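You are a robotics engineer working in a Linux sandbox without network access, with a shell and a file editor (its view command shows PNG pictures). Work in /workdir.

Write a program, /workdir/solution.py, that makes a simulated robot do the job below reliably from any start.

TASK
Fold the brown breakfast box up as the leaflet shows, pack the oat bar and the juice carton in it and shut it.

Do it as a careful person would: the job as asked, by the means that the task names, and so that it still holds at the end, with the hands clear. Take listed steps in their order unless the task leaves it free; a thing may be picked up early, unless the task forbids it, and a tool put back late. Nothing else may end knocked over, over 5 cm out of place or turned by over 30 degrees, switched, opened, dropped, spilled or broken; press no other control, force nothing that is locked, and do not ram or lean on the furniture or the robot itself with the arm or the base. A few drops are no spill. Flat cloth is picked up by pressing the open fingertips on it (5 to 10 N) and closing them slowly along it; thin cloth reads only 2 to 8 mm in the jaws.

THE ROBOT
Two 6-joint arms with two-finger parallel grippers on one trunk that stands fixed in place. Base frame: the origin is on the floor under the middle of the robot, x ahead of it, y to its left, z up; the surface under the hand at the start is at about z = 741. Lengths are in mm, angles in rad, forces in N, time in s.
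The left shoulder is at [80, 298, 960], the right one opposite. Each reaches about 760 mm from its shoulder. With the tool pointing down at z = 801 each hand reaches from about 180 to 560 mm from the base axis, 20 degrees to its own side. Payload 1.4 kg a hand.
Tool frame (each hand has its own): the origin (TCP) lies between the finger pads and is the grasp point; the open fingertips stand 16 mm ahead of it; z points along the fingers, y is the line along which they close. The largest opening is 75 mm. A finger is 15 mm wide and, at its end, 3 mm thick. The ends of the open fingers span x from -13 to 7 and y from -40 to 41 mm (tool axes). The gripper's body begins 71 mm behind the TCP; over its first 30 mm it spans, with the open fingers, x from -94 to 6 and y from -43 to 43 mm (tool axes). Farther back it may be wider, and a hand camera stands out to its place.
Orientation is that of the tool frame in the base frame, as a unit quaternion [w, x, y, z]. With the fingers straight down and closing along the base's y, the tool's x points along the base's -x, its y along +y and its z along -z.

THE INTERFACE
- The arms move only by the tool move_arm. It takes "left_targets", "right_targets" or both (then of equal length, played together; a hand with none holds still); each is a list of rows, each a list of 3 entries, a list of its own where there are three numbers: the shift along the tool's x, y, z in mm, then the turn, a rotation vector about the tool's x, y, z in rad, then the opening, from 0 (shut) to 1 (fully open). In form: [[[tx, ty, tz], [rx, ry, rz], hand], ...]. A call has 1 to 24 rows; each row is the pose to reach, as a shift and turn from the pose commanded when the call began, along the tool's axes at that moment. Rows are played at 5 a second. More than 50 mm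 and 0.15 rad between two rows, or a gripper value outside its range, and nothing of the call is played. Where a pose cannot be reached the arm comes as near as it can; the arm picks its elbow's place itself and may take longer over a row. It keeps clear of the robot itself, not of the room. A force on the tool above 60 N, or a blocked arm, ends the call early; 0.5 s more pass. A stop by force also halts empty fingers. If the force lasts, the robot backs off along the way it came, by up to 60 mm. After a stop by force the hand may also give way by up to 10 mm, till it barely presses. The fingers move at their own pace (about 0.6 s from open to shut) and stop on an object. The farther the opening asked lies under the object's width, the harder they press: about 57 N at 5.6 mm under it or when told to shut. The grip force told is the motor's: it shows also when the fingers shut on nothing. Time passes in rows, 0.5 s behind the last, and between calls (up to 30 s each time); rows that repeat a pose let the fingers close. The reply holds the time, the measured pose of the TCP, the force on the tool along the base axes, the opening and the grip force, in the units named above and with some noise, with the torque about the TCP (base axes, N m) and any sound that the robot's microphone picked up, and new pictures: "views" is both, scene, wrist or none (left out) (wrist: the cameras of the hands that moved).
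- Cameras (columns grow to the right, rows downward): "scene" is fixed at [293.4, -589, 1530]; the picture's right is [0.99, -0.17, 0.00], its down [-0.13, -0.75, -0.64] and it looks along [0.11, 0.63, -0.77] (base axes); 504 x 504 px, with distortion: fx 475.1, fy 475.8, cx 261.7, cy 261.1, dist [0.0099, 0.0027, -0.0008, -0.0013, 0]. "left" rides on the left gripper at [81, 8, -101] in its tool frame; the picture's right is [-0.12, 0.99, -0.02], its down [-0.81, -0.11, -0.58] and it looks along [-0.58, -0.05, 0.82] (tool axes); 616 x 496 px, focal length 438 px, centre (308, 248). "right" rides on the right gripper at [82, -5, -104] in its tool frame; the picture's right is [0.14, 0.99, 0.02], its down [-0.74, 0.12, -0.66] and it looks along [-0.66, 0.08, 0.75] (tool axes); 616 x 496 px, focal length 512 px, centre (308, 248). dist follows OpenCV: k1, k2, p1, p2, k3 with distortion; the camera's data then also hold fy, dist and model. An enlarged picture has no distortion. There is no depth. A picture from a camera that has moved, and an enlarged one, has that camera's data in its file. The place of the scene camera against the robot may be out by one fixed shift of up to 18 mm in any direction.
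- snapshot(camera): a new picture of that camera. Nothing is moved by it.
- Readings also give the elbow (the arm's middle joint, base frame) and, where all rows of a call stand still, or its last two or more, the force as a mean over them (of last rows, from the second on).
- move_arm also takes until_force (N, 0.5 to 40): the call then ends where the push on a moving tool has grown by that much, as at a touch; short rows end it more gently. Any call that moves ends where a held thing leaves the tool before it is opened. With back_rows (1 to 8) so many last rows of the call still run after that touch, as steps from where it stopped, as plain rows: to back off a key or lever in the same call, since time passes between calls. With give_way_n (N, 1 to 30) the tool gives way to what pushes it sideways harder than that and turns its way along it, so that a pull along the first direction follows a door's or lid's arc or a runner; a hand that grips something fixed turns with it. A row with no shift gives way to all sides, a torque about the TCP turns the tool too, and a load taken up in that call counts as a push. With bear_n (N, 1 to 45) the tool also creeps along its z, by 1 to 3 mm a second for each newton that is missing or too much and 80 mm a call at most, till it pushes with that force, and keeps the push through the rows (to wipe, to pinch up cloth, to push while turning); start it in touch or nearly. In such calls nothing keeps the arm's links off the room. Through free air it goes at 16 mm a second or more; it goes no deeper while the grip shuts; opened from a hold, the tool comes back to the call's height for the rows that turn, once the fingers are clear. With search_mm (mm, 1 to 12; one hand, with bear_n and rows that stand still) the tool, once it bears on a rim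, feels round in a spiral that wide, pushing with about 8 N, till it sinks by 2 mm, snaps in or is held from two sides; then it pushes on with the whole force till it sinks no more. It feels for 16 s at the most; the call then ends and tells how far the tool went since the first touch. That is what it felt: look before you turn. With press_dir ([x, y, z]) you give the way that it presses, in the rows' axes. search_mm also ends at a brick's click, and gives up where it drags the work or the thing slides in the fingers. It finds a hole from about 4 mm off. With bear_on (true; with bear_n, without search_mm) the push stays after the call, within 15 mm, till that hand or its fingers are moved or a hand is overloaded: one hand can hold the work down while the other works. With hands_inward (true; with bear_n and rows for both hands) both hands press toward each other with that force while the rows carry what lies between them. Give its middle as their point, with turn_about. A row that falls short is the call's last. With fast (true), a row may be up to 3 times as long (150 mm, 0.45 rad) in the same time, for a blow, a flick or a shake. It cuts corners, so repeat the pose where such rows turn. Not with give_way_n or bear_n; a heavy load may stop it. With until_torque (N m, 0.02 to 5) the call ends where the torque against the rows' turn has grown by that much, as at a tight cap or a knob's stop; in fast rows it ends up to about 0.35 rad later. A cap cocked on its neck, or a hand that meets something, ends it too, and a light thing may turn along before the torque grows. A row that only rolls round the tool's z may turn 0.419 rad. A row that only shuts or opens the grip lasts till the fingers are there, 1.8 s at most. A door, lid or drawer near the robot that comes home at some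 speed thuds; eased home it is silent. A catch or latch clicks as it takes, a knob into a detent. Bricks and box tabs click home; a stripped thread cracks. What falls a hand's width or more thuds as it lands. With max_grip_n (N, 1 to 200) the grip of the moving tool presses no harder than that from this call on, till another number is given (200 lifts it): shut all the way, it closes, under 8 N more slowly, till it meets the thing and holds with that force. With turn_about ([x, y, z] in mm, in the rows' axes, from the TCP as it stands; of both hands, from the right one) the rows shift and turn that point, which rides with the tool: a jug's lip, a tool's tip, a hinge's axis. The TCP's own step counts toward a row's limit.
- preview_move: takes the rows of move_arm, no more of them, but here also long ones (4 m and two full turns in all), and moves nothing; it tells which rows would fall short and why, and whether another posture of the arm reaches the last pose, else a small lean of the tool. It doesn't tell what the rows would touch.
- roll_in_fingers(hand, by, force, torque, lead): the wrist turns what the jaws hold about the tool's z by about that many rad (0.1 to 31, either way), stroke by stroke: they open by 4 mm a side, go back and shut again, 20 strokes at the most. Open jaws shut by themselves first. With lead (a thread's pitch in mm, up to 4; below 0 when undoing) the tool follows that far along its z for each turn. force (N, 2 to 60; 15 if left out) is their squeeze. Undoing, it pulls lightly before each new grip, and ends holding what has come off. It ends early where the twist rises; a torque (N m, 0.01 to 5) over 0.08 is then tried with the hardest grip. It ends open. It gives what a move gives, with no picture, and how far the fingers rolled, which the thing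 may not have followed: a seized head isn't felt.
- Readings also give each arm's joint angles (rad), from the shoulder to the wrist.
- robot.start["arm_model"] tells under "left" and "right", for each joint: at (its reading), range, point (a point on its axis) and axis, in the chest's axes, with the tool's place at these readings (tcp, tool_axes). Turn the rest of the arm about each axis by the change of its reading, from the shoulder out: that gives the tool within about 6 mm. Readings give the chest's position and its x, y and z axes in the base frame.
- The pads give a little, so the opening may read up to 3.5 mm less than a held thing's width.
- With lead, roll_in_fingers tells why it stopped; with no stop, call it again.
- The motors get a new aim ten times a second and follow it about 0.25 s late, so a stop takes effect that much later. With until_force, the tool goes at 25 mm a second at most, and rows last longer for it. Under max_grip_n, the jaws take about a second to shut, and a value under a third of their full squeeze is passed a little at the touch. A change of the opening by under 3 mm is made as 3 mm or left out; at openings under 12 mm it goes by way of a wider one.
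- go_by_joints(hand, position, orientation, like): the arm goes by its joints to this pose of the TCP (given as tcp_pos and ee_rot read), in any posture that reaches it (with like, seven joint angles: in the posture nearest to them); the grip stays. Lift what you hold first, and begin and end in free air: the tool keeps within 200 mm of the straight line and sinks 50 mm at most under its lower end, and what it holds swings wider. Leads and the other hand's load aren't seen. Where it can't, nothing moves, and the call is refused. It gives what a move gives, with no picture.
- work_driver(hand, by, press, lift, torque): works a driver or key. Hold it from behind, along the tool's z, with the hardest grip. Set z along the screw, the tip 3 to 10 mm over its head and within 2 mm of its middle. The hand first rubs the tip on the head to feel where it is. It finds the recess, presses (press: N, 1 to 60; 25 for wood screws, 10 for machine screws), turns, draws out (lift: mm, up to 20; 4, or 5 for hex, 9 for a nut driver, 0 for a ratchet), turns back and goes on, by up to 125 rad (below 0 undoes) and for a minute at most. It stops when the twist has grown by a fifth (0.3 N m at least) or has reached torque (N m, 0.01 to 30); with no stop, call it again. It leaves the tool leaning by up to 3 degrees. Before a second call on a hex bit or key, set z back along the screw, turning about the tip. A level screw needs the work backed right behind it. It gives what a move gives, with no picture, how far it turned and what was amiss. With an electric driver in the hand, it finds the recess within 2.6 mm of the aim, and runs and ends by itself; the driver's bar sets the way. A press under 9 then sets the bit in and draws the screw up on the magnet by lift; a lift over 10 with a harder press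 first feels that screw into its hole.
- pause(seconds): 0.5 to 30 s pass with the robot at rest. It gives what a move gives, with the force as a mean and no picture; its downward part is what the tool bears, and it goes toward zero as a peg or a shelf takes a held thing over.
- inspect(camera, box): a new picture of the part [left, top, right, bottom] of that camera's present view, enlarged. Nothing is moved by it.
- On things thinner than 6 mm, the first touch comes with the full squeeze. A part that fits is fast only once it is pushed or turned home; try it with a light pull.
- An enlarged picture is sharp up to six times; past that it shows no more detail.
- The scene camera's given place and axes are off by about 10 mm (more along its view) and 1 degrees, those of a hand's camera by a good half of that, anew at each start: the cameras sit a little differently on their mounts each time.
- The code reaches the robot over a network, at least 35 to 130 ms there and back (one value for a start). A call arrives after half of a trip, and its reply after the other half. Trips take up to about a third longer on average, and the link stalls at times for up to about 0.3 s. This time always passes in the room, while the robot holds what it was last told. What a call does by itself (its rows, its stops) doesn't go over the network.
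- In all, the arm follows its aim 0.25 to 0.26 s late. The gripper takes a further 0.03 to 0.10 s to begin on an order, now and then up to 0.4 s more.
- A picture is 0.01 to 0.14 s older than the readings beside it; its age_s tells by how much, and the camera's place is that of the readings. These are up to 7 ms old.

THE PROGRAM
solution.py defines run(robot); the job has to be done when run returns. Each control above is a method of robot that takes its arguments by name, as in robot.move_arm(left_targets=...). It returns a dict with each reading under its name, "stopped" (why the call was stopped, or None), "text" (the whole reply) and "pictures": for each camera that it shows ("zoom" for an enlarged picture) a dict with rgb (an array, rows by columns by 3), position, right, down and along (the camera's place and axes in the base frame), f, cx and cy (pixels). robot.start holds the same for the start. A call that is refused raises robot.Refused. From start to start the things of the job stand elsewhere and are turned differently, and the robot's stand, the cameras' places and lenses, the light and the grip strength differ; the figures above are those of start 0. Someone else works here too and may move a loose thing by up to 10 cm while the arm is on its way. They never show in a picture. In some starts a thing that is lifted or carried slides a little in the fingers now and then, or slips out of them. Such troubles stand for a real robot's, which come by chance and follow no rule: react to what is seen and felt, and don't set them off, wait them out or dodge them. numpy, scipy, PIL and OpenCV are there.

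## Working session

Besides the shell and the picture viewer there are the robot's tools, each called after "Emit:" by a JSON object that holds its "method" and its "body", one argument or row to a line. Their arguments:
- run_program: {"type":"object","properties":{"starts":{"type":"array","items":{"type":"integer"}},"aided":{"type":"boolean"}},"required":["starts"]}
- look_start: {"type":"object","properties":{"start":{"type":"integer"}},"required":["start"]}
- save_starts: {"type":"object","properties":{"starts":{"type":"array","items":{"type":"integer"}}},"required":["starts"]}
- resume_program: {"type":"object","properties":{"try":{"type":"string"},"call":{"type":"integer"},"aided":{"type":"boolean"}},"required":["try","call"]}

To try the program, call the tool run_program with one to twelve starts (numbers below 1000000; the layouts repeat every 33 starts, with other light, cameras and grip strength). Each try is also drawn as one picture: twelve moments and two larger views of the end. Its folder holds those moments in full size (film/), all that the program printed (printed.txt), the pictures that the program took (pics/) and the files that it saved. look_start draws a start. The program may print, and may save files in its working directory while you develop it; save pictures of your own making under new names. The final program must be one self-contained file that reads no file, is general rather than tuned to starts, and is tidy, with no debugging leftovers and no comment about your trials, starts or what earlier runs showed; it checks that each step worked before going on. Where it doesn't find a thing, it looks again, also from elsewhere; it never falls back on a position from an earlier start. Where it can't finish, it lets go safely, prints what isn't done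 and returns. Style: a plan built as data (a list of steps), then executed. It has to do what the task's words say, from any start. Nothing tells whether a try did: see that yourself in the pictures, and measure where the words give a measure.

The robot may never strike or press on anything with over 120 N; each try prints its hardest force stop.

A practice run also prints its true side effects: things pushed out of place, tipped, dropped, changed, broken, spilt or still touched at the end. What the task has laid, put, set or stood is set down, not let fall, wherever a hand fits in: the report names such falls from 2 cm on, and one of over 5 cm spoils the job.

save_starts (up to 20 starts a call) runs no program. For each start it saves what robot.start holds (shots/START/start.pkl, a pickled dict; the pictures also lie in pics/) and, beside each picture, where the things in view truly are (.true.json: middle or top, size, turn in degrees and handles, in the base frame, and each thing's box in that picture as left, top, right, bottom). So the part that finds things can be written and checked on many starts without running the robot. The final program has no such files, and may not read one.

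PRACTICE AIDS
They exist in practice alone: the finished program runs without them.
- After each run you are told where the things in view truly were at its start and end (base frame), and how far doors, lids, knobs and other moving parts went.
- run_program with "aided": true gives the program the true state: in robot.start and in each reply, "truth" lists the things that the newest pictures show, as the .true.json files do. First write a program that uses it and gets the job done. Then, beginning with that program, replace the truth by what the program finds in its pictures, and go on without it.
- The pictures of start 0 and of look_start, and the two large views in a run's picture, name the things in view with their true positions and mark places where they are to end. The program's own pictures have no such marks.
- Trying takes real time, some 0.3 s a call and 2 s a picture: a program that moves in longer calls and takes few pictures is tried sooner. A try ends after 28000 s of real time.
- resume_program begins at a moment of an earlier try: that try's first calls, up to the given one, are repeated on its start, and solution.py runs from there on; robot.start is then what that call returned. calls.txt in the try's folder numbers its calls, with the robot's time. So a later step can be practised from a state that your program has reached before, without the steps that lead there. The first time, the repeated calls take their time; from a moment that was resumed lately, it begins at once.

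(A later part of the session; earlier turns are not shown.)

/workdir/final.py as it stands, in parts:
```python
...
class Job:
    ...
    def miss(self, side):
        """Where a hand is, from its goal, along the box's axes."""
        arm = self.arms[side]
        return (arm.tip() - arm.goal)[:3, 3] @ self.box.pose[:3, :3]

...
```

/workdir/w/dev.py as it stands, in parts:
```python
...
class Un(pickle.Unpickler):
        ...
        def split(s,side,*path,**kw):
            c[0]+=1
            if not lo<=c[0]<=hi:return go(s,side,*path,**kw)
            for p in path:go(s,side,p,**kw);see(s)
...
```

```bash
cd /workdir && for r in runs/14[1-9]_start75 runs/150_start75; do echo "== $r"; grep -v '^exec' $r/solution.py | cut -c1-200 | tail -n 14; echo '--'; tail -n 8 $r/printed.txt | cut -c1-330; done; cat runs/153_start75/solution.py
```

```text
== runs/141_start75
def run(robot):
    def mv(o,n=1,**k):
        r=robot.move_arm(right_targets=[[[0,0,0],[0,0,0],o/75]]*n,**k)
        return r['time_s'],r['right_opening'],r['right_grip_force'],'CRACK' if 'crack' in r['text'] else ''
    t=robot.start['time_s'];o=[]
    for i in range(25):
        a=mv(0,21,max_grip_n=4);o.append(f"{a[0]-t:.1f}s {a[1]} {a[2]}{a[3]}")
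        if a[3]:break
        mv(69,4);t=mv(69,1,max_grip_n=200)[0]
    print(' | '.join(o))
--
6.2s 38.6 6.5CRACK
== runs/142_start75
import cv2
def run(robot):
    def mv(o,n=1,**k):
        r=robot.move_arm(right_targets=[[[0,0,0],[0,0,0],o/75]]*n,**k)
        return r['time_s'],r['right_opening'],r['right_grip_force'],'CRACK' if 'crack' in r['text'] else ''
    t=robot.start['time_s'];o=[]
    I=[robot.snapshot(camera='right')['pictures']['right']['rgb']]
    for i in range(10):
        a=mv(0,1,max_grip_n=4);o.append(f"{a[0]-t:.1f}s {a[1]} {a[2]}{a[3]}")
    I+=[robot.snapshot(camera='right')['pictures']['right']['rgb']]
    import numpy as np
    cv2.imwrite('/workdir/w/m.png',np.hstack(I)[::-1,::-1,::-1])
    print(' | '.join(o))
--
2.6s 44.8 4.1 | 3.4s 44.8 4.1 | 4.3s 44.8 4.4 | 5.1s 44.8 4.5 | 6.0s 44.8 4.6 | 6.8s 44.8 4.2 | 7.7s 44.8 4.7 | 8.5s 44.8 3.5 | 9.4s 44.8 4.6 | 10.2s 44.8 4.4
== runs/143_start75
def run(robot):
    def mv(o,n=1,**k):
        r=robot.move_arm(right_targets=[[[0,0,0],[0,0,0],o/75]]*n,**k)
        return r['time_s'],r['right_opening'],r['right_grip_force'],'CRACK' if 'crack' in r['text'] else ''
    t=robot.start['time_s']
    for n in (1,21):
        o=[]
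        for i in range(25):
            a=mv(0,n,max_grip_n=4);o.append(f"{a[0]-t:.1f} {a[1]} {a[2]}{a[3]}")
            if a[3]:break
            mv(69,4);t=mv(69,1,max_grip_n=200)[0]
        print(n,'|'.join(o))
        if a[3]:break
--
1 2.2 43.9 8.3|2.6 42.8 4.9|2.4 42.8 5.4|2.5 42.6 5.1|2.8 42.6 5.7|2.5 42.6 5.6|2.4 42.6 5.8|2.6 42.6 5.6|2.6 42.2 7.9|2.4 42.9 3.6|2.4 42.8 4.6|2.4 42.8 4.7|2.7 42.8 5.9|2.6 42.6 5.3|2.6 42.6 5.6|2.6 42.2 8.1|2.5 42.9 3.7|2.6 42.4 7.5|2.6 42.6 6.1|2.6 42.9 3.5|2.6 42.8 4.7|2.6 42.4 7.2|2.5 42.9 3.5|2.6 42.4 7.8|2.6 42.9 4.1
21 6.6 42.4 7.4|6.6 42.6 6.3|6.6 42.9 3.4|6.6 42.4 7.3|6.6 42.9 3.1|6.6 42.9 3.7|6.6 42.4 8.0|6.4 42.9 3.7|6.6 42.8 4.7|6.6 42.8 5.4|6.5 42.6 5.5|6.5 42.6 5.5|6.6 42.6 5.8|6.5 42.6 5.3|6.5 42.6 5.6|6.7 42.2 8.6|6.5 42.9 3.3|6.5 42.8 4.2|6.6 42.4 7.8|6.6 42.4 6.3|6.7 42.6 5.7|6.7 42.2 8.1|6.6 42.4 6.8|6.6 42.6 6.7|6.6 42.2 8.6
== runs/144_start75
import numpy as np
def run(robot):
    def mv(o,n=1,**k):
        r=robot.move_arm(right_targets=[[[0,0,0],[0,0,0],o/75]]*n,**k)
        return r['time_s'],r['right_opening'],r['right_grip_force'],'CRACK' if 'crack' in r['text'] else ''
    o=[];mv(52,2)
    for w in np.arange(47,30,-.7):
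        a=mv(w,3);o.append(f"{w:.1f}: {a[1]} {a[2]}{a[3]}")
        if a[3]:break
        mv(w+4,1)
    print(' | '.join(o))
--
47.0: 46.9 0.4 | 46.3: 46.0 0.3 | 45.6: 46.0 0.0 | 44.9: 44.8 0.0CRACK
== runs/145_start75
def run(robot):
    def mv(o,n=1,**k):
        r=robot.move_arm(right_targets=[[[0,0,0],[0,0,0],o/75]]*n,**k)
        return r['time_s'],r['right_opening'],r['right_grip_force'],'CRACK' if 'crack' in r['text'] else ''
    t=robot.start['time_s']
    for g in (1,2,3):
        o=[]
        for i in range(14):
            b=mv(0,1,max_grip_n=g);a=mv(0,20);o.append(f"({b[1]}) "*(i<2)+f"{a[1]} {a[2]}{a[3]}{b[3]}")
            if a[3] or b[3]:break
            mv(69+i*.37,4);t=mv(69+i*.37,1,max_grip_n=200)[0]
        print(g,'|'.join(o))
        if a[3] or b[3]:break
--
1 (45.2) 45.2 1.9|(45.4) 45.4 0.9|45.8 0.4|37.2 5.1CRACK
== runs/146_start75
def run(robot):
    def mv(o,n=1,x=0,**k):
        r=robot.move_arm(right_targets=[[[x,0,0],[0,0,0],o/75]]*n,**k)
        return r['time_s'],r['right_opening'],r['right_grip_force'],'CRACK' if 'crack' in r['text'] else ''
    for g in (1,2,4):
        t=mv(69,1,max_grip_n=g)[0];o=[]
        for i in range(20):
            b=mv(0,1);a=mv(0,5);o.append(f"{b[0]-t:.1f} "+f"({b[1]}{b[3]}) "*(a[1]!=b[1] or b[3]>'')+f"{a[1]} {a[2]}{a[3]}")
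            if a[3] or b[3]:break
            mv(69+i*.27,4);t=mv(69+i*.27,1)[0]
        print(g,'|'.join(o))
        if a[3] or b[3]:break
--
1 2.4 45.2 1.8|2.4 45.4 1.4|2.5 45.0 3.2|2.4 45.4 1.9|2.4 (45.6) 45.4 1.3|3.3 (40.5CRACK) 36.9 6.2
== runs/147_start75
def run(robot):
    def mv(o,n=1,z=0,**k):
        r=robot.move_arm(right_targets=[[[0,0,z],[0,0,0],o/75]]*n,**k)
        return r['right_tcp_pos'][2],r['right_opening'],r['right_grip_force'],'CRACK' if 'crack' in r['text'] else ''
    z0=robot.start['right_tcp_pos'][2]
    mv(69,2,-25);mv(69,2,17)
    for dz in (0,3,3,2):
        z=mv(69,2,dz,max_grip_n=4)[0];o=[]
        for i in range(22):
            b=mv(0,3);o.append(f"{b[1]} {b[2]}{b[3]}")
            if b[3]:break
            mv(60+i*.27,2)
        print(round(z-z0,1),'|'.join(o))
        if b[3]:break
--
26.5 0.0 11.0|0.0 18.1|0.9 0.0|0.6 0.0|0.0 0.0|0.0 24.5|0.0 19.7|0.0 24.3|0.0 9.3|0.0 33.0|0.0 8.8|0.0 0.1|0.0 0.1|0.0 43.3|0.0 42.9|0.0 35.8|0.6 0.1|0.0 27.0|0.0 11.8|0.0 7.4|0.0 10.6|0.0 25.9
26.4 0.0 12.2|0.0 3.8|0.0 9.8|0.0 0.1|0.0 0.1|0.0 29.9|0.0 29.6|0.0 43.0|0.0 42.8|0.0 11.5|0.0 33.0|0.6 0.0|0.0 0.1|0.0 0.1|0.0 14.0|0.0 40.7|0.0 42.1|0.0 30.6|0.0 35.7|0.0 15.2|0.0 12.1|0.0 28.8
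24.0 0.0 14.5|0.0 43.5|0.0 43.1|0.0 43.3|0.0 0.0|0.0 43.6|0.0 16.3|0.0 14.0|0.0 29.7|0.0 29.0|0.0 20.7|0.0 27.1|0.0 20.3|0.0 16.2|0.0 8.6|0.0 43.3|0.0 1.7|0.0 35.5|0.0 37.0|0.0 19.3|0.0 15.7|0.0 4.2
21.6 0.0 21.3|0.0 0.0|0.0 14.2|0.0 0.3|0.0 27.7|0.0 23.8|0.0 30.7|0.0 11.4|0.0 32.7|0.0 7.7|0.0 0.5|0.0 5.8|0.0 7.2|0.0 7.1|0.6 0.1|0.0 43.0|0.0 0.0|0.0 16.1|0.4 0.1|0.0 23.3|0.0 36.6|0.0 32.5
== runs/148_start75
def run(robot):develop(robot,first=2,last=2,resume=('140_start75',101),after=lambda j:grip_test(j,[(8,4),(5,4),(2.5,4),(0,4)]))
--
lean 15.0 z 16.8 [76.6 44.6 30.3]
8 4 -2.5 44.8 4.4|44.6 4.9|45.0 2.3|40.7 18.2CRACK
done 30s
== runs/149_start75
def run(robot):
    def mv(o,n=1,**k):
        r=robot.move_arm(right_targets=[[[0,0,0],[0,0,0],o/75]]*n,**k)
        return r['time_s'],r['right_opening'],r['right_grip_force'],'CRACK' if 'crack' in r['text'] else ''
    mv(60,1,max_grip_n=4);o=[]
    for i in range(30):
        w=45.6-i*.08
        mv(w+9,2);b=mv(w+3.2,2);a=mv(w,3);o.append(f"{w:.1f}: {a[0]-b[0]:.1f}s {a[1]} {a[2]}{a[3]}{b[3]}")
        if a[3] or b[3]:break
    print('|'.join(o))
--
45.6: 1.2s 45.2 2.2|45.5: 1.2s 45.0 3.7|45.4: 1.2s 45.2 1.7|45.4: 1.2s 45.8 1.1|45.3: 1.2s 44.6 5.4|45.2: 1.3s 44.6 5.7|45.1: 1.2s 45.0 2.9|45.0: 1.2s 44.8 3.7|45.0: 1.3s 44.6 4.6|44.9: 1.3s 45.2 2.5|44.8: 1.2s 44.5 6.9|44.7: 1.2s 45.0 3.5|44.6: 1.6s 44.8 4.3|44.6: 1.2s 45.2 2.8|44.5: 1.2s 44.8 3.5|44.4: 1.2s 44.6 4.6|44.3: 1.2s
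== runs/150_start75
def run(robot):develop(robot,first=2,last=2,resume=('140_start75',101),after=grip_test)
--
[77.4 45.  30.4]
1x 45.0 5.8>6.3|2x 44.8 7.1>6.6|2x 44.5 7.1>6.5|2x 44.3 7.9>7.3|4x 37.8 6.6>6.8|4x 38.8 7.2>7.4|3x 38.4 3.5>3.3|4x 39.0 3.2>1.3|3x 39.3 5.6>0.1|8x 22.6 0.1>0.0|8x 26.0 0.2>0.0|8x 25.1 0.1>0.1|8x 29.1 0.0>0.1|8x 30.2 0.1>0.0|8x 32.5 0.2>0.1|8x 29.6 0.1>0.1|8x 27.0 0.0>0.1|8x 27.7 0.0>0.1|8x 24.3 0.1>0.2|8x 27.4 0.0>0.2|8x 27.9 0.
done 490s
def run(robot):
    def mv(*O,**k):
        r=robot.move_arm(right_targets=[[[0,0,0],[0,0,0],o/75] for o in O],**k)
        return f"{r['right_opening']} {r['right_grip_force']}"+'CRACK'*('crack' in r['text'])
    for t,n in ((48,2),(47,2),(46,3),(45,25),(44,30),(43,30)):
        o=[]
        for i in range(n):
            mv(69,max_grip_n=10);mv(t+3,max_grip_n=200);b=mv(t+3,max_grip_n=10);o.append(f'({b}) '*(i<1)+mv(t,t,t))
            if 'CRACK' in o[-1]:break
        print(t,'|'.join(o))
        if 'CRACK' in o[-1]:break
```

```bash
cd /workdir && grep -n "weight" src/*.py | head; cat > solution.py <<'E'
def run(robot):
    def mv(*O,**k):
        r=robot.move_arm(right_targets=[[[0,0,0],[0,0,0],o/75] for o in O],**k)
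        return r['right_opening'],r['right_grip_force'],'CRACK'*('crack' in r['text']),r['time_s']
    mv(60,max_grip_n=4)
    for R,n in ((48,30),(47,40),(46,20)):
        o=[];miss=[]
        while len(o)<n:
            mv(R+6);b=mv(R,R,R)
            if b[2]:o.append('early crack');a=b;break
            if abs(b[0]-R)>.35:miss.append(b[0]);continue
            a=mv(R-3,R-3,R-3);o.append(f'{a[0]} {a[1]:.0f}'+f' {a[3]-b[3]:.1f}s'*(a[3]-b[3]>1.5)+a[2])
            if a[2]:break
        print(R,'|'.join(o),'missed',miss)
        if a[2]:break
E
```

```text
src/d_see.py:201:            weighted = slopes.T / (1 + left ** 2) / (2.5 * scales) ** 2
src/d_see.py:202:            self.covariance = inv(weighted @ slopes + np.diag(spread ** -2))
src/d_see.py:203:            update = self.covariance @ (weighted @ misses - self.change / spread ** 2)
src/d_see.py:256:        line = sum(dark[:, k:][:, :width] * weight for k, weight in enumerate((1, 2, 3, 4, 3, 2, 1))) / 9
src/d_see.py:299:            weight = np.linalg.cholesky(inv(fit.covariance[:6, :6])).T
src/d_see.py:300:            self.sightings.append((view, inv(view.pose) @ fit.box.pose, weight))
src/d_see.py:309:        for view, seen, weight in self.sightings:
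src/d_see.py:311:            rows.append(weight @ np.r_[error[:3, 3], np.degrees(rotvec(error))])
src/d_see.py:318:        weights = np.ones(len(rows))
src/d_see.py:320:            weighted = slopes * weights[:, None, None]
```

Emit:
{"method": "resume_program", "body": {
  "try": "140_start75",
  "call": 111
}}

```text
start 75: the program ran to its end; ended at 342 s after 64 calls; force stops 0; side effects: togo juice broken; picture: runs/156_start75/film.png
truly, at the start (base frame, mm): brown breakfast box middle [447.0, 127.0, 738.0], turned -131.0 degrees; oat bar middle [456.0, 507.0, 745.0], turned -110.0 degrees; brown breakfast box inside top [450.0, 124.0, 739.0], turned -131.0 degrees; juice carton middle [432.0, -228.0, 752.0], turned -33.0 degrees; brown breakfast box right inner wall middle [302.0, -36.0, 738.0], turned to 0.0 degrees (shut 90.0, open 0.0); brown breakfast box right wall top middle [327.0, -8.0, 738.0], turned to 0.0 degrees (shut 90.0, open 0.0); brown breakfast box right outer wall middle [352.0, 20.0, 738.0], turned to 0.0 degrees (shut 90.0, open 0.0); brown breakfast box right front ear middle [283.0, 92.0, 738.0], turned to -0.0 degrees (shut 90.0, open 0.0); brown breakfast box right back ear middle [432.0, -40.0, 738.0], turned to 0.0 degrees (shut 90.0, open 0.0); brown breakfast box front wall middle [371.0, 194.0, 738.0], turned to 0.0 degrees (shut 90.0, open 0.0); brown breakfast box right lid wing middle [516.0, -99.0, 738.0], turned to 0.0 degrees (shut 90.0, open 0.0); brown breakfast box back wall middle [523.0, 60.0, 738.0], turned to -0.0 degrees (shut 90.0, open 0.0); brown breakfast box lid middle [597.0, -6.0, 738.0], turned to 0.0 degrees (shut 90.0, open 0.0); brown breakfast box left front ear middle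 [461.0, 294.0, 738.0], turned to -0.0 degrees (shut 90.0, open 0.0); brown breakfast box left outer wall middle [541.0, 234.0, 738.0], turned to 0.0 degrees (shut 90.0, open 0.0)
truly, at the end (base frame, mm): brown breakfast box middle [447.0, 127.0, 738.0], turned -131.0 degrees; oat bar middle [394.0, 362.0, 745.0], turned -169.0 degrees; brown breakfast box inside top [450.0, 124.0, 739.0], turned -131.0 degrees; juice carton middle [432.0, -228.0, 752.0], turned -33.0 degrees; brown breakfast box right lid wing middle [516.0, -99.0, 738.0], turned to 0.0 degrees (shut 90.0, open 0.0); brown breakfast box left front ear middle [461.0, 294.0, 738.0], turned to -0.0 degrees (shut 90.0, open 0.0); brown breakfast box right back ear middle [432.0, -40.0, 738.0], turned to 0.0 degrees (shut 90.0, open 0.0); brown breakfast box front wall middle [371.0, 194.0, 738.0], turned to 0.0 degrees (shut 90.0, open 0.0); brown breakfast box right inner wall middle [302.0, -36.0, 738.0], turned to 0.0 degrees (shut 90.0, open 0.0); brown breakfast box right wall top middle [327.0, -8.0, 738.0], turned to 0.0 degrees (shut 90.0, open 0.0); brown breakfast box left outer wall middle [541.0, 234.0, 738.0], turned to 0.0 degrees (shut 90.0, open 0.0); brown breakfast box right outer wall middle [352.0, 20.0, 738.0], turned to 0.0 degrees (shut 90.0, open 0.0); brown breakfast box left wall top middle [567.0, 263.0, 738.0], turned to 0.0 degrees (shut 90.0, open 0.0); brown breakfast box lid middle [597.0, -6.0, 738.0], turned to 0.0 degrees (shut 90.0, open 0.0); brown breakfast box left inner wall middle [591.0, 291.0, 738.0], turned to 0.0 degrees (shut 90.0, open 0.0); brown breakfast box tuck flap middle [669.0, -69.0, 738.0], turned to -0.0 degrees (shut 90.0, open 0.0)
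truly, parts that move: brown breakfast box right inner wall turns from 90 (shut) to 0 (open) degrees: 0 at the start, 0 to 0 on the way, 0 at the end; brown breakfast box right wall top turns from 90 (shut) to 0 (open) degrees: 0 at the start, 0 to 0 on the way, 0 at the end; brown breakfast box right outer wall turns from 90 (shut) to 0 (open) degrees: 0 at the start, 0 to 0 on the way, 0 at the end; brown breakfast box right front ear turns from 90 (shut) to 0 (open) degrees: -0 at the start, -0 to -0 on the way, -0 at the end; brown breakfast box right back ear turns from 90 (shut) to 0 (open) degrees: 0 at the start, 0 to 0 on the way, 0 at the end; brown breakfast box front wall turns from 90 (shut) to 0 (open) degrees: 0 at the start, 0 to 0 on the way, 0 at the end; brown breakfast box right lid wing turns from 90 (shut) to 0 (open) degrees: 0 at the start, 0 to 0 on the way, 0 at the end; brown breakfast box back wall turns from 90 (shut) to 0 (open) degrees: -0 at the start, -0 to -0 on the way, -0 at the end
48 44.8 4|44.8 4|45.2 2|44.8 4|45.2 2|44.3 8|45.4 2|44.6 5|45.0 3|44.8 4|44.6 5|45.0 3|45.0 0 1.8sCRACK missed [46.9, 46.9, 46.9, 46.9, 47.3, 47.3, 47.3, 48.5, 47.3, 47.3, 47.3, 48.6]
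```

```bash
cd /workdir && cat > solution.py <<'E'
def run(robot):
    def mv(*O,**k):
        r=robot.move_arm(right_targets=[[[0,0,0],[0,0,0],o/75] for o in O],**k)
        return r['right_opening'],r['right_grip_force'],'CRACK'*('crack' in r['text']),r['time_s'],r['stopped']
    mv(60,max_grip_n=4)
    for R,n in ((48,40),(47,40),(46,20)):
        o=[];miss=[]
        while len(o)<n:
            mv(R+6);b=mv(R,R,R)
            if b[2]:o.append('early crack');a=b;break
            if abs(b[0]-R)>.35:miss.append(b[0]);continue
            a=mv(*[R-1.8]*3);o.append(f'{a[0]} {a[1]:.0f}'+f' {a[3]-b[3]:.1f}s'*(a[3]-b[3]>1.5)+a[2])
            if a[2]:break
        print(R,'|'.join(o),'missed',len(miss),a[4])
        if a[2]:break
E
```

```text
(no output)
```

Emit:
{"method": "resume_program", "body": {
  "try": "140_start75",
  "call": 111
}}

```text
start 75: the program ran to its end; ended at 839 s after 482 calls; force stops 0; side effects: togo juice broken; picture: runs/157_start75/film.png
truly, at the start (base frame, mm): brown breakfast box middle [447.0, 127.0, 738.0], turned -131.0 degrees; oat bar middle [456.0, 507.0, 745.0], turned -110.0 degrees; brown breakfast box inside top [450.0, 124.0, 739.0], turned -131.0 degrees; juice carton middle [432.0, -228.0, 752.0], turned -33.0 degrees; brown breakfast box right inner wall middle [302.0, -36.0, 738.0], turned to 0.0 degrees (shut 90.0, open 0.0); brown breakfast box right wall top middle [327.0, -8.0, 738.0], turned to 0.0 degrees (shut 90.0, open 0.0); brown breakfast box right outer wall middle [352.0, 20.0, 738.0], turned to 0.0 degrees (shut 90.0, open 0.0); brown breakfast box right front ear middle [283.0, 92.0, 738.0], turned to -0.0 degrees (shut 90.0, open 0.0); brown breakfast box right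 back ear middle [432.0, -40.0, 738.0], turned to 0.0 degrees (shut 90.0, open 0.0); brown breakfast box front wall middle [371.0, 194.0, 738.0], turned to 0.0 degrees (shut 90.0, open 0.0); brown breakfast box right lid wing middle [516.0, -99.0, 738.0], turned to 0.0 degrees (shut 90.0, open 0.0); brown breakfast box back wall middle [523.0, 60.0, 738.0], turned to -0.0 degrees (shut 90.0, open 0.0); brown breakfast box lid middle [597.0, -6.0, 738.0], turned to 0.0 degrees (shut 90.0, open 0.0); brown breakfast box left front ear middle [461.0, 294.0, 738.0], turned to -0.0 degrees (shut 90.0, open 0.0); brown breakfast box left outer wall middle [541.0, 234.0, 738.0], turned to 0.0 degrees (shut 90.0, open 0.0)
truly, at the end (base frame, mm): brown breakfast box middle [447.0, 127.0, 738.0], turned -131.0 degrees; oat bar middle [394.0, 362.0, 745.0], turned -169.0 degrees; brown breakfast box inside top [450.0, 124.0, 739.0], turned -131.0 degrees; juice carton middle [432.0, -229.0, 752.0], turned -33.0 degrees; brown breakfast box right lid wing middle [516.0, -99.0, 738.0], turned to 0.0 degrees (shut 90.0, open 0.0); brown breakfast box left front ear middle [461.0, 294.0, 738.0], turned to -0.0 degrees (shut 90.0, open 0.0); brown breakfast box right back ear middle [432.0, -40.0, 738.0], turned to 0.0 degrees (shut 90.0, open 0.0); brown breakfast box front wall middle [371.0, 194.0, 738.0], turned to 0.0 degrees (shut 90.0, open 0.0); brown breakfast box right inner wall middle [302.0, -36.0, 738.0], turned to 0.0 degrees (shut 90.0, open 0.0); brown breakfast box right wall top middle [327.0, -8.0, 738.0], turned to 0.0 degrees (shut 90.0, open 0.0); brown breakfast box left outer wall middle [541.0, 234.0, 738.0], turned to 0.0 degrees (shut 90.0, open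 0.0); brown breakfast box right outer wall middle [352.0, 20.0, 738.0], turned to 0.0 degrees (shut 90.0, open 0.0); brown breakfast box left wall top middle [567.0, 263.0, 738.0], turned to 0.0 degrees (shut 90.0, open 0.0); brown breakfast box lid middle [597.0, -6.0, 738.0], turned to 0.0 degrees (shut 90.0, open 0.0); brown breakfast box left inner wall middle [591.0, 291.0, 738.0], turned to 0.0 degrees (shut 90.0, open 0.0); brown breakfast box tuck flap middle [669.0, -69.0, 738.0], turned to -0.0 degrees (shut 90.0, open 0.0)
truly, parts that move: brown breakfast box right inner wall turns from 90 (shut) to 0 (open) degrees: 0 at the start, 0 to 0 on the way, 0 at the end; brown breakfast box right wall top turns from 90 (shut) to 0 (open) degrees: 0 at the start, 0 to 0 on the way, 0 at the end; brown breakfast box right outer wall turns from 90 (shut) to 0 (open) degrees: 0 at the start, 0 to 0 on the way, 0 at the end; brown breakfast box right front ear turns from 90 (shut) to 0 (open) degrees: -0 at the start, -0 to -0 on the way, -0 at the end; brown breakfast box right back ear turns from 90 (shut) to 0 (open) degrees: 0 at the start, 0 to 0 on the way, 0 at the end; brown breakfast box front wall turns from 90 (shut) to 0 (open) degrees: 0 at the start, 0 to 0 on the way, 0 at the end; brown breakfast box right lid wing turns from 90 (shut) to 0 (open) degrees: 0 at the start, 0 to 0 on the way, 0 at the end; brown breakfast box back wall turns from 90 (shut) to 0 (open) degrees: -0 at the start, -0 to -0 on the way, -0 at the end
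48 44.8 4|44.8 4|45.2 2|44.8 4|45.2 2|45.4 1|44.6 6|45.0 2|45.4 2|45.0 3|45.2 2|45.0 3|44.8 4|45.2 2|44.6 6|45.0 3|45.4 2|44.6 5|45.0 3|45.4 2|45.0 3|45.4 2|45.2 3|45.4 1|45.2 2|45.4 1|45.0 3|45.4 2|44.6 6|45.0 3|44.8 4|44.6 5|45.2 2|45.4 2|45.0 3|45.4 2|44.6 6|44.6 5|44.6 6|45.0 3 missed 178 None
47 45.2 0 1.7sCRACK missed 1 None
```

```bash
cd /workdir && cat > solution.py <<'E'
def run(robot):
    def mv(*O,**k):
        r=robot.move_arm(right_targets=[[[0,0,0],[0,0,0],o/75] for o in O],**k)
        return r['right_opening'],r['right_grip_force'],'CRACK'*('crack' in r['text']),r['time_s'],r['stopped']
    mv(66,max_grip_n=200)
    for d in (4,5,6,8,10,14):
        o=[]
        for i in range(6):
            mv(54+d,54+d);o.append(mv(54,54)[0])
        print('down by',d,o)
    for d in (4,5,6,8):
        o=[]
        for i in range(6):
            mv(60-d,60-d);o.append(mv(60,60)[0])
        print('up by',d,o)
    for R,n in ((48,6),(47,30),(46,10)):
        o=[];miss=[]
        while len(o)<n and len(miss)<80:
            mv(R+14);b=mv(R+3,R+3)
            if abs(b[0]-R-3)>.35:miss.append(b[0]);continue
            b=mv(R+1.2,R+1.2)
            if b[2]:o.append('early crack');a=b;break
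            a=mv(*[R-1.8]*3);o.append(f'({b[0]})'*(abs(b[0]-R)>.3)+f'{a[0]} {a[1]:.0f}'+f' {a[3]-b[3]:.1f}s'*(a[3]-b[3]>1.5)+a[2])
            if a[2]:break
        print(R,'|'.join(o),'missed',len(miss))
        if a[2]:break
E
```

```text
(no output)
```

Emit:
{"method": "resume_program", "body": {
  "try": "140_start75",
  "call": 111
}}

```text
start 75: the program ran to its end; ended at 953 s after 609 calls; force stops 0; side effects: none; picture: runs/158_start75/film.png
truly, at the start (base frame, mm): brown breakfast box middle [447.0, 127.0, 738.0], turned -131.0 degrees; oat bar middle [456.0, 507.0, 745.0], turned -110.0 degrees; brown breakfast box inside top [450.0, 124.0, 739.0], turned -131.0 degrees; juice carton middle [432.0, -228.0, 752.0], turned -33.0 degrees; brown breakfast box right inner wall middle [302.0, -36.0, 738.0], turned to 0.0 degrees (shut 90.0, open 0.0); brown breakfast box right wall top middle [327.0, -8.0, 738.0], turned to 0.0 degrees (shut 90.0, open 0.0); brown breakfast box right outer wall middle [352.0, 20.0, 738.0], turned to 0.0 degrees (shut 90.0, open 0.0); brown breakfast box right front ear middle [283.0, 92.0, 738.0], turned to -0.0 degrees (shut 90.0, open 0.0); brown breakfast box right back ear middle [432.0, -40.0, 738.0], turned to 0.0 degrees (shut 90.0, open 0.0); brown breakfast box front wall middle [371.0, 194.0, 738.0], turned to 0.0 degrees (shut 90.0, open 0.0); brown breakfast box right lid wing middle [516.0, -99.0, 738.0], turned to 0.0 degrees (shut 90.0, open 0.0); brown breakfast box back wall middle [523.0, 60.0, 738.0], turned to -0.0 degrees (shut 90.0, open 0.0); brown breakfast box lid middle [597.0, -6.0, 738.0], turned to 0.0 degrees (shut 90.0, open 0.0); brown breakfast box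 left front ear middle [461.0, 294.0, 738.0], turned to -0.0 degrees (shut 90.0, open 0.0); brown breakfast box left outer wall middle [541.0, 234.0, 738.0], turned to 0.0 degrees (shut 90.0, open 0.0)
truly, at the end (base frame, mm): brown breakfast box middle [447.0, 127.0, 738.0], turned -131.0 degrees; oat bar middle [394.0, 362.0, 745.0], turned -169.0 degrees; brown breakfast box inside top [450.0, 124.0, 739.0], turned -131.0 degrees; juice carton middle [431.0, -227.0, 752.0], turned -33.0 degrees; brown breakfast box right lid wing middle [516.0, -99.0, 738.0], turned to 0.0 degrees (shut 90.0, open 0.0); brown breakfast box right back ear middle [432.0, -40.0, 738.0], turned to 0.0 degrees (shut 90.0, open 0.0); brown breakfast box left front ear middle [461.0, 294.0, 738.0], turned to -0.0 degrees (shut 90.0, open 0.0); brown breakfast box front wall middle [371.0, 194.0, 738.0], turned to 0.0 degrees (shut 90.0, open 0.0); brown breakfast box right inner wall middle [302.0, -36.0, 738.0], turned to 0.0 degrees (shut 90.0, open 0.0); brown breakfast box right wall top middle [327.0, -8.0, 738.0], turned to 0.0 degrees (shut 90.0, open 0.0); brown breakfast box left outer wall middle [541.0, 234.0, 738.0], turned to 0.0 degrees (shut 90.0, open 0.0); brown breakfast box right outer wall middle [352.0, 20.0, 738.0], turned to 0.0 degrees (shut 90.0, open 0.0); brown breakfast box left wall top middle [567.0, 263.0, 738.0], turned to 0.0 degrees (shut 90.0, open 0.0); brown breakfast box lid middle [597.0, -6.0, 738.0], turned to 0.0 degrees (shut 90.0, open 0.0); brown breakfast box left inner wall middle [591.0, 291.0, 738.0], turned to 0.0 degrees (shut 90.0, open 0.0); brown breakfast box tuck flap middle [669.0, -69.0, 738.0], turned to -0.0 degrees (shut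 90.0, open 0.0)
truly, parts that move: brown breakfast box right inner wall turns from 90 (shut) to 0 (open) degrees: 0 at the start, 0 to 0 on the way, 0 at the end; brown breakfast box right wall top turns from 90 (shut) to 0 (open) degrees: 0 at the start, 0 to 0 on the way, 0 at the end; brown breakfast box right outer wall turns from 90 (shut) to 0 (open) degrees: 0 at the start, 0 to 0 on the way, 0 at the end; brown breakfast box right front ear turns from 90 (shut) to 0 (open) degrees: -0 at the start, -0 to -0 on the way, -0 at the end; brown breakfast box right back ear turns from 90 (shut) to 0 (open) degrees: 0 at the start, 0 to 0 on the way, 0 at the end; brown breakfast box front wall turns from 90 (shut) to 0 (open) degrees: 0 at the start, 0 to 0 on the way, 0 at the end; brown breakfast box right lid wing turns from 90 (shut) to 0 (open) degrees: 0 at the start, 0 to 0 on the way, 0 at the end; brown breakfast box back wall turns from 90 (shut) to 0 (open) degrees: -0 at the start, -0 to -0 on the way, -0 at the end
down by 4 [54.0, 54.0, 54.0, 54.0, 54.0, 54.0]
down by 5 [54.0, 54.0, 54.0, 54.0, 54.0, 54.0]
down by 6 [54.0, 54.0, 54.0, 54.0, 54.0, 54.0]
down by 8 [54.0, 54.0, 54.0, 54.0, 54.0, 54.0]
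down by 10 [54.0, 54.0, 54.0, 54.0, 54.0, 54.0]
down by 14 [54.0, 54.0, 54.0, 54.0, 54.0, 54.0]
up by 4 [60.0, 60.0, 60.0, 60.0, 60.0, 60.0]
up by 5 [60.0, 60.0, 60.0, 60.0, 60.0, 60.0]
up by 6 [60.0, 60.0, 60.0, 60.0, 60.0, 60.0]
up by 8 [60.0, 60.0, 60.0, 60.0, 60.0, 60.0]
48 45.2 2|45.4 1 missed 80
47  missed 80
46  missed 80
```

```bash
cd /workdir && sed -n 236,262p runs/158_start75/calls.txt | cut -c1-200; cat > solution.py <<'E'
def run(robot):
    def mv(*O,**k):
        r=robot.move_arm(right_targets=[[[0,0,0],[0,0,0],o/75] for o in O],**k)
        return r['right_opening'],r['right_grip_force'],'CRACK'*('crack' in r['text']),r['time_s'],r['stopped']
    mv(66,max_grip_n=200)
    for t in (55,54,53.5,53,52.5,52,51.5,51,50.5,50,49.5,49,48.5,48,47.5,47):
        o=[]
        for n,d in ((1,11),(2,11),(1,14),(2,14),(2,6),(2,4)):
            a=mv(*[t+d]*n);b=mv(t,t);c=mv(t,t);o.append(f'{a[0]}>{b[0]}'+f'>{c[0]}'*(b[0]!=c[0]))
        print(t,' '.join(o))
E
```

```text
236 409.5 s move_arm
237 410.6 s move_arm
238 411.8 s move_arm
239 412.8 s move_arm
240 414.1 s move_arm
241 415.1 s move_arm
242 416.3 s move_arm
243 417.4 s move_arm
244 418.6 s move_arm
245 419.7 s move_arm
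246 420.9 s move_arm
247 422.0 s move_arm
248 423.2 s move_arm
249 424.2 s move_arm
250 425.5 s move_arm
251 426.5 s move_arm
252 427.8 s move_arm
253 428.8 s move_arm
254 430.1 s move_arm
255 431.1 s move_arm
256 432.3 s move_arm
257 433.4 s move_arm
258 434.6 s move_arm
259 435.6 s move_arm
260 436.7 s move_arm
261 437.8 s move_arm
262 438.8 s move_arm
```

Emit:
{"method": "resume_program", "body": {
  "try": "140_start75",
  "call": 111
}}

```text
start 75: the program ran to its end; ended at 589 s after 289 calls; force stops 0; side effects: none; picture: runs/159_start75/film.png
truly, at the start (base frame, mm): brown breakfast box middle [447.0, 127.0, 738.0], turned -131.0 degrees; oat bar middle [456.0, 507.0, 745.0], turned -110.0 degrees; brown breakfast box inside top [450.0, 124.0, 739.0], turned -131.0 degrees; juice carton middle [432.0, -228.0, 752.0], turned -33.0 degrees; brown breakfast box right inner wall middle [302.0, -36.0, 738.0], turned to 0.0 degrees (shut 90.0, open 0.0); brown breakfast box right wall top middle [327.0, -8.0, 738.0], turned to 0.0 degrees (shut 90.0, open 0.0); brown breakfast box right outer wall middle [352.0, 20.0, 738.0], turned to 0.0 degrees (shut 90.0, open 0.0); brown breakfast box right front ear middle [283.0, 92.0, 738.0], turned to -0.0 degrees (shut 90.0, open 0.0); brown breakfast box right back ear middle [432.0, -40.0, 738.0], turned to 0.0 degrees (shut 90.0, open 0.0); brown breakfast box front wall middle [371.0, 194.0, 738.0], turned to 0.0 degrees (shut 90.0, open 0.0); brown breakfast box right lid wing middle [516.0, -99.0, 738.0], turned to 0.0 degrees (shut 90.0, open 0.0); brown breakfast box back wall middle [523.0, 60.0, 738.0], turned to -0.0 degrees (shut 90.0, open 0.0); brown breakfast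 box lid middle [597.0, -6.0, 738.0], turned to 0.0 degrees (shut 90.0, open 0.0); brown breakfast box left front ear middle [461.0, 294.0, 738.0], turned to -0.0 degrees (shut 90.0, open 0.0); brown breakfast box left outer wall middle [541.0, 234.0, 738.0], turned to 0.0 degrees (shut 90.0, open 0.0)
truly, at the end (base frame, mm): brown breakfast box middle [447.0, 127.0, 738.0], turned -131.0 degrees; oat bar middle [394.0, 362.0, 745.0], turned -169.0 degrees; brown breakfast box inside top [450.0, 124.0, 739.0], turned -131.0 degrees; juice carton middle [431.0, -227.0, 752.0], turned -33.0 degrees; brown breakfast box right lid wing middle [516.0, -99.0, 738.0], turned to 0.0 degrees (shut 90.0, open 0.0); brown breakfast box left front ear middle [461.0, 294.0, 738.0], turned to -0.0 degrees (shut 90.0, open 0.0); brown breakfast box right back ear middle [432.0, -40.0, 738.0], turned to 0.0 degrees (shut 90.0, open 0.0); brown breakfast box front wall middle [371.0, 194.0, 738.0], turned to 0.0 degrees (shut 90.0, open 0.0); brown breakfast box right inner wall middle [302.0, -36.0, 738.0], turned to 0.0 degrees (shut 90.0, open 0.0); brown breakfast box right wall top middle [327.0, -8.0, 738.0], turned to 0.0 degrees (shut 90.0, open 0.0); brown breakfast box left outer wall middle [541.0, 234.0, 738.0], turned to 0.0 degrees (shut 90.0, open 0.0); brown breakfast box right outer wall middle [352.0, 20.0, 738.0], turned to 0.0 degrees (shut 90.0, open 0.0); brown breakfast box left wall top middle [567.0, 263.0, 738.0], turned to 0.0 degrees (shut 90.0, open 0.0); brown breakfast box lid middle [597.0, -6.0, 738.0], turned to 0.0 degrees (shut 90.0, open 0.0); brown breakfast box left inner wall middle [591.0, 291.0, 738.0], turned to 0.0 degrees (shut 90.0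, open 0.0); brown breakfast box tuck flap middle [669.0, -69.0, 738.0], turned to -0.0 degrees (shut 90.0, open 0.0)
truly, parts that move: brown breakfast box right inner wall turns from 90 (shut) to 0 (open) degrees: 0 at the start, 0 to 0 on the way, 0 at the end; brown breakfast box right wall top turns from 90 (shut) to 0 (open) degrees: 0 at the start, 0 to 0 on the way, 0 at the end; brown breakfast box right outer wall turns from 90 (shut) to 0 (open) degrees: 0 at the start, 0 to 0 on the way, 0 at the end; brown breakfast box right front ear turns from 90 (shut) to 0 (open) degrees: -0 at the start, -0 to -0 on the way, -0 at the end; brown breakfast box right back ear turns from 90 (shut) to 0 (open) degrees: 0 at the start, 0 to 0 on the way, 0 at the end; brown breakfast box front wall turns from 90 (shut) to 0 (open) degrees: 0 at the start, 0 to 0 on the way, 0 at the end; brown breakfast box right lid wing turns from 90 (shut) to 0 (open) degrees: 0 at the start, 0 to 0 on the way, 0 at the end; brown breakfast box back wall turns from 90 (shut) to 0 (open) degrees: -0 at the start, -0 to -0 on the way, -0 at the end
55 65.9>54.9 65.9>54.9 69.0>54.9 69.0>54.9 61.0>54.9 59.1>54.9
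54 65.0>54.0 65.0>54.0 68.0>54.0 68.0>54.0 60.0>54.0 58.0>54.0
53.5 64.0>53.0 64.0>53.0 67.1>53.0 67.1>53.0 59.1>53.0 58.0>53.0
53 64.0>53.0 64.0>53.0 67.1>53.0 67.1>53.0 59.1>53.0 57.0>53.0
52.5 64.0>52.1 64.0>52.1 67.1>52.1 67.1>52.1 58.0>52.1 56.0>52.1
52 63.1>52.1 63.1>52.1 65.9>52.1 65.9>52.1 58.0>52.1 56.0>52.1
51.5 61.9>52.1 61.9>52.1 65.0>52.1 65.0>52.1 58.0>52.1 54.9>52.1
51 61.9>50.9 61.9>50.9 65.0>50.9 65.0>50.9 57.0>50.9 54.9>50.9
50.5 61.0>50.0 61.0>50.0 64.0>50.0 64.0>50.0 56.0>50.0 54.9>50.0
50 61.0>50.0 61.0>50.0 64.0>50.0 64.0>50.0 56.0>50.0 54.0>50.0
49.5 61.0>49.0 61.0>49.0 64.0>49.0 64.0>49.0 54.9>49.0 53.0>49.0
49 60.0>49.0 60.0>49.0 63.1>49.0 63.1>49.0 54.9>49.0 53.0>49.0
48.5 59.1>49.0 59.1>49.0 61.9>49.0 61.9>49.0 54.9>49.0 52.1>49.0
48 59.1>48.1 59.1>48.1 61.9>48.1 61.9>48.1 54.0>48.1 52.1>48.1
47.5 58.0>46.9 58.0>46.9 61.0>46.9 61.0>46.9 53.0>46.9 52.1>46.9
47 58.0>46.9 58.0>46.9 61.0>46.9 61.0>46.9 53.0>46.9 50.9>46.9
```

```bash
cd /workdir && cat > solution.py <<'E'
def run(robot):
    def mv(*O,**k):
        r=robot.move_arm(right_targets=[[[0,0,0],[0,0,0],o/75] for o in O],**k)
        return r['right_opening'],r['right_grip_force'],'CRACK'*('crack' in r['text']),r['time_s'],r['stopped'],r['text']
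    mv(66,max_grip_n=200)
    for i in range(9):
        o=[]
        for t in (62,51,49.2,46.2):
            a=mv(t,t);o.append(f'{t}>{a[0]} {a[1]}{a[2]} {a[4] or ""}')
        print(' | '.join(o))
    print([l for l in a[5].splitlines() if not l.startswith(('left','chest','right_'))])
    for i in range(9):
        o=[]
        for t in (62,51,48,45):
            a=mv(t,t);o.append(f'{t}>{a[0]} {a[1]}{a[2]} {a[4] or ""}')
        print(' | '.join(o))
        if a[2]:break
E
```

```text
(no output)
```

Emit:
{"method": "resume_program", "body": {
  "try": "140_start75",
  "call": 111
}}

```text
start 75: the program ran to its end; ended at 326 s after 53 calls; force stops 0; side effects: togo juice broken; picture: runs/160_start75/film.png
truly, at the start (base frame, mm): brown breakfast box middle [447.0, 127.0, 738.0], turned -131.0 degrees; oat bar middle [456.0, 507.0, 745.0], turned -110.0 degrees; brown breakfast box inside top [450.0, 124.0, 739.0], turned -131.0 degrees; juice carton middle [432.0, -228.0, 752.0], turned -33.0 degrees; brown breakfast box right inner wall middle [302.0, -36.0, 738.0], turned to 0.0 degrees (shut 90.0, open 0.0); brown breakfast box right wall top middle [327.0, -8.0, 738.0], turned to 0.0 degrees (shut 90.0, open 0.0); brown breakfast box right outer wall middle [352.0, 20.0, 738.0], turned to 0.0 degrees (shut 90.0, open 0.0); brown breakfast box right front ear middle [283.0, 92.0, 738.0], turned to -0.0 degrees (shut 90.0, open 0.0); brown breakfast box right back ear middle [432.0, -40.0, 738.0], turned to 0.0 degrees (shut 90.0, open 0.0); brown breakfast box front wall middle [371.0, 194.0, 738.0], turned to 0.0 degrees (shut 90.0, open 0.0); brown breakfast box right lid wing middle [516.0, -99.0, 738.0], turned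 to 0.0 degrees (shut 90.0, open 0.0); brown breakfast box back wall middle [523.0, 60.0, 738.0], turned to -0.0 degrees (shut 90.0, open 0.0); brown breakfast box lid middle [597.0, -6.0, 738.0], turned to 0.0 degrees (shut 90.0, open 0.0); brown breakfast box left front ear middle [461.0, 294.0, 738.0], turned to -0.0 degrees (shut 90.0, open 0.0); brown breakfast box left outer wall middle [541.0, 234.0, 738.0], turned to 0.0 degrees (shut 90.0, open 0.0)
truly, at the end (base frame, mm): brown breakfast box middle [447.0, 127.0, 738.0], turned -131.0 degrees; oat bar middle [394.0, 362.0, 745.0], turned -169.0 degrees; brown breakfast box inside top [450.0, 124.0, 739.0], turned -131.0 degrees; juice carton middle [431.0, -228.0, 752.0], turned -33.0 degrees; brown breakfast box right lid wing middle [516.0, -99.0, 738.0], turned to 0.0 degrees (shut 90.0, open 0.0); brown breakfast box left front ear middle [461.0, 294.0, 738.0], turned to -0.0 degrees (shut 90.0, open 0.0); brown breakfast box right back ear middle [432.0, -40.0, 738.0], turned to 0.0 degrees (shut 90.0, open 0.0); brown breakfast box front wall middle [371.0, 194.0, 738.0], turned to 0.0 degrees (shut 90.0, open 0.0); brown breakfast box right inner wall middle [302.0, -36.0, 738.0], turned to 0.0 degrees (shut 90.0, open 0.0); brown breakfast box right wall top middle [327.0, -8.0, 738.0], turned to 0.0 degrees (shut 90.0, open 0.0); brown breakfast box left outer wall middle [541.0, 234.0, 738.0], turned to 0.0 degrees (shut 90.0, open 0.0); brown breakfast box right outer wall middle [352.0, 20.0, 738.0], turned to 0.0 degrees (shut 90.0, open 0.0); brown breakfast box left wall top middle [567.0, 263.0, 738.0], turned to 0.0 degrees (shut 90.0, open 0.0); brown breakfast box lid middle [597.0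, -6.0, 738.0], turned to 0.0 degrees (shut 90.0, open 0.0); brown breakfast box left inner wall middle [591.0, 291.0, 738.0], turned to 0.0 degrees (shut 90.0, open 0.0); brown breakfast box tuck flap middle [669.0, -69.0, 738.0], turned to -0.0 degrees (shut 90.0, open 0.0)
truly, parts that move: brown breakfast box right inner wall turns from 90 (shut) to 0 (open) degrees: 0 at the start, 0 to 0 on the way, 0 at the end; brown breakfast box right wall top turns from 90 (shut) to 0 (open) degrees: 0 at the start, 0 to 0 on the way, 0 at the end; brown breakfast box right outer wall turns from 90 (shut) to 0 (open) degrees: 0 at the start, 0 to 0 on the way, 0 at the end; brown breakfast box right front ear turns from 90 (shut) to 0 (open) degrees: -0 at the start, -0 to -0 on the way, -0 at the end; brown breakfast box right back ear turns from 90 (shut) to 0 (open) degrees: 0 at the start, 0 to 0 on the way, 0 at the end; brown breakfast box front wall turns from 90 (shut) to 0 (open) degrees: 0 at the start, 0 to 0 on the way, 0 at the end; brown breakfast box right lid wing turns from 90 (shut) to 0 (open) degrees: 0 at the start, 0 to 0 on the way, 0 at the end; brown breakfast box back wall turns from 90 (shut) to 0 (open) degrees: -0 at the start, -0 to -0 on the way, -0 at the end
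62>61.9 0.1  | 51>50.9 0.0  | 49.2>48.1 0.0  | 46.2>45.2 2.1 
62>62.3 0.1  | 51>51.3 0.1  | 49.2>48.3 0.0  | 46.2>45.4 1.1 
62>61.6 0.0  | 51>50.5 0.1  | 49.2>50.5 0.1  | 46.2>46.5 0.1 
62>61.6 0.0  | 51>50.5 0.0  | 49.2>50.5 0.1  | 46.2>46.5 0.0 
62>61.6 0.1  | 51>50.5 0.0  | 49.2>50.5 0.1  | 46.2>46.5 0.1 
62>61.6 0.1  | 51>50.5 0.1  | 49.2>50.5 0.1  | 46.2>46.5 0.0 
62>61.6 0.0  | 51>50.5 0.0  | 49.2>50.5 0.0  | 46.2>46.5 0.0 
62>61.6 0.1  | 51>50.5 0.1  | 49.2>50.5 0.0  | 46.2>46.5 0.1 
62>61.6 0.1  | 51>50.5 0.1  | 49.2>50.5 0.0  | 46.2>46.5 0.1 
['time_s: 306.4', "right joints allow a turn about the tool's z of: [2.967, -1.222]"]
62>61.6 0.1  | 51>50.5 0.1  | 48>47.5 0.1  | 45>45.0 2.9 
62>62.1 0.0  | 51>51.1 0.0  | 48>48.1 0.0  | 45>45.4 1.8 
62>62.3 0.1  | 51>51.5 0.1  | 48>48.5 0.1  | 45>44.3 8.8 
62>62.1 0.0  | 51>51.1 0.0  | 48>48.3 0.0  | 45>44.8 0.0CRACK
```

```bash
cd /workdir && python - <<'E'
import numpy as np,collections
def load(r):
    L=[l.split() for l in open(f'runs/{r}_start75/calls.txt') if l[0].isdigit()]
    return np.array([int(l[0]) for l in L]),np.array([float(l[1]) for l in L])
for r,per,off in ((159,3,113),(158,2,240),(160,4,113)):
    n,t=load(r);d=np.diff(t);n=n[1:]
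    for k in range(per):
        s=(n>=off)&((n-off)%per==k);print(r,k,sorted(collections.Counter(np.round(d[s],1).tolist()).items()))
for r in (156,157):
    n,t=load(r);d=np.diff(t);n=n[1:];print(r,sorted(collections.Counter(np.round(d[n>112],1).tolist()).items()))
n,t=load(160);print(np.round(np.diff(t)[-17:],1))
E
cat runs/149_start75/printed.txt | cut -c330-; cat runs/151_start75/solution.py | tail -n 8
```

```text
159 0 [(0.8, 3), (1.0, 29), (1.1, 19), (1.2, 27), (1.3, 18)]
159 1 [(1.0, 9), (1.1, 10), (1.2, 41), (1.3, 35), (1.5, 1)]
159 2 [(1.0, 60), (1.1, 36)]
158 0 [(1.0, 12), (1.1, 11), (1.2, 135), (1.3, 79), (1.4, 2), (1.5, 2)]
158 1 [(0.8, 17), (0.9, 15), (1.0, 119), (1.1, 77), (1.2, 7), (1.3, 3), (1.4, 1), (1.5, 1)]
160 0 [(1.0, 1), (1.2, 7), (1.3, 5)]
160 1 [(1.0, 1), (1.1, 2), (1.2, 5), (1.3, 5)]
160 2 [(1.0, 8), (1.1, 4), (1.6, 1)]
160 3 [(1.0, 3), (1.1, 4), (1.2, 5), (1.6, 1)]
156 [(0.8, 2), (0.9, 4), (1.0, 12), (1.1, 7), (1.2, 12), (1.3, 6), (1.4, 11), (1.5, 8), (1.8, 1)]
157 [(0.8, 22), (0.9, 30), (1.0, 117), (1.1, 49), (1.2, 58), (1.3, 50), (1.4, 97), (1.5, 52), (1.6, 2), (1.7, 4)]
[1.2 1.3 1.2 1.1 1.1 1.2 1.3 1.  1.  1.3 1.2 1.6 1.  1.2 1.1 1.  1.6]
s 45.2 2.3|44.2: 1.2s 44.5 7.3|44.2: 1.2s 44.5 5.6|44.1: 1.2s 44.5 5.8|44.0: 1.3s 44.6 5.8|43.9: 1.2s 44.6 5.9|43.8: 1.2s 44.6 5.5|43.8: 1.9s 44.3 3.2|43.7: 1.3s 44.1 4.4|43.6: 1.3s 44.5 2.6|43.5: 1.2s 43.5 6.6|43.4: 1.2s 43.7 6.4|43.4: 1.2s 43.9 5.3|43.3: 1.2s 43.9 5.5
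    for g in (4,4,4,1,1,7.5,9,9):
        mv(75,2,max_grip_n=200);t=mv(75,1,max_grip_n=g)['time_s'];R=[mv(8,1,.5)]
        while R[-1]['right_opening']>12 and len(R)<12:R.append(robot.pause(seconds=.5))
        print(g,'|'.join(f"{r['time_s']-t:.1f} {r['right_opening']} {r['right_grip_force']}" for r in R))
    mv(50,1,max_grip_n=4)
    print([(mv(47.4,2)['right_opening'],mv(44.2,2)['right_opening']) for i in range(10)])
    print([(round(w,1),mv(w,2)['right_opening']) for w in [44.2-.7*i for i in range(1,14)]])
    print(robot.snapshot(camera='right')['text'][:300])
```

```bash
cd /workdir && cat > solution.py <<'E'
import math
def run(robot):
    def mv(*O,**k):
        r=robot.move_arm(right_targets=[[[0,0,0],[0,0,0],o/75] for o in O],**k)
        return r['right_opening'],r['right_grip_force'],'CRACK'*('crack' in r['text']),r['time_s'],r['stopped'],r['text']
    a=mv(54,max_grip_n=200)
    for low,n in ((44.2,70),(43.5,30),(42.8,10),(42,6),(41,6)):
        o=[]
        for i in range(n):
            b=mv(a[0]+round(54-a[0]));b=mv(*[b[0]-math.floor(b[0]-low-3)]*2)
            if b[2]:o.append('early');a=b;break
            a=mv(*[b[0]-1.8]*2);o.append(f'{b[0]-3:.1f}>{a[0]} {a[1]:.0f}'+f' {a[3]-b[3]:.1f}s'*(a[3]-b[3]>1.35)+a[2])
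            if a[2]:break
        print(low,'|'.join(o))
        if a[2]:break
E
```

```text
(no output)
```

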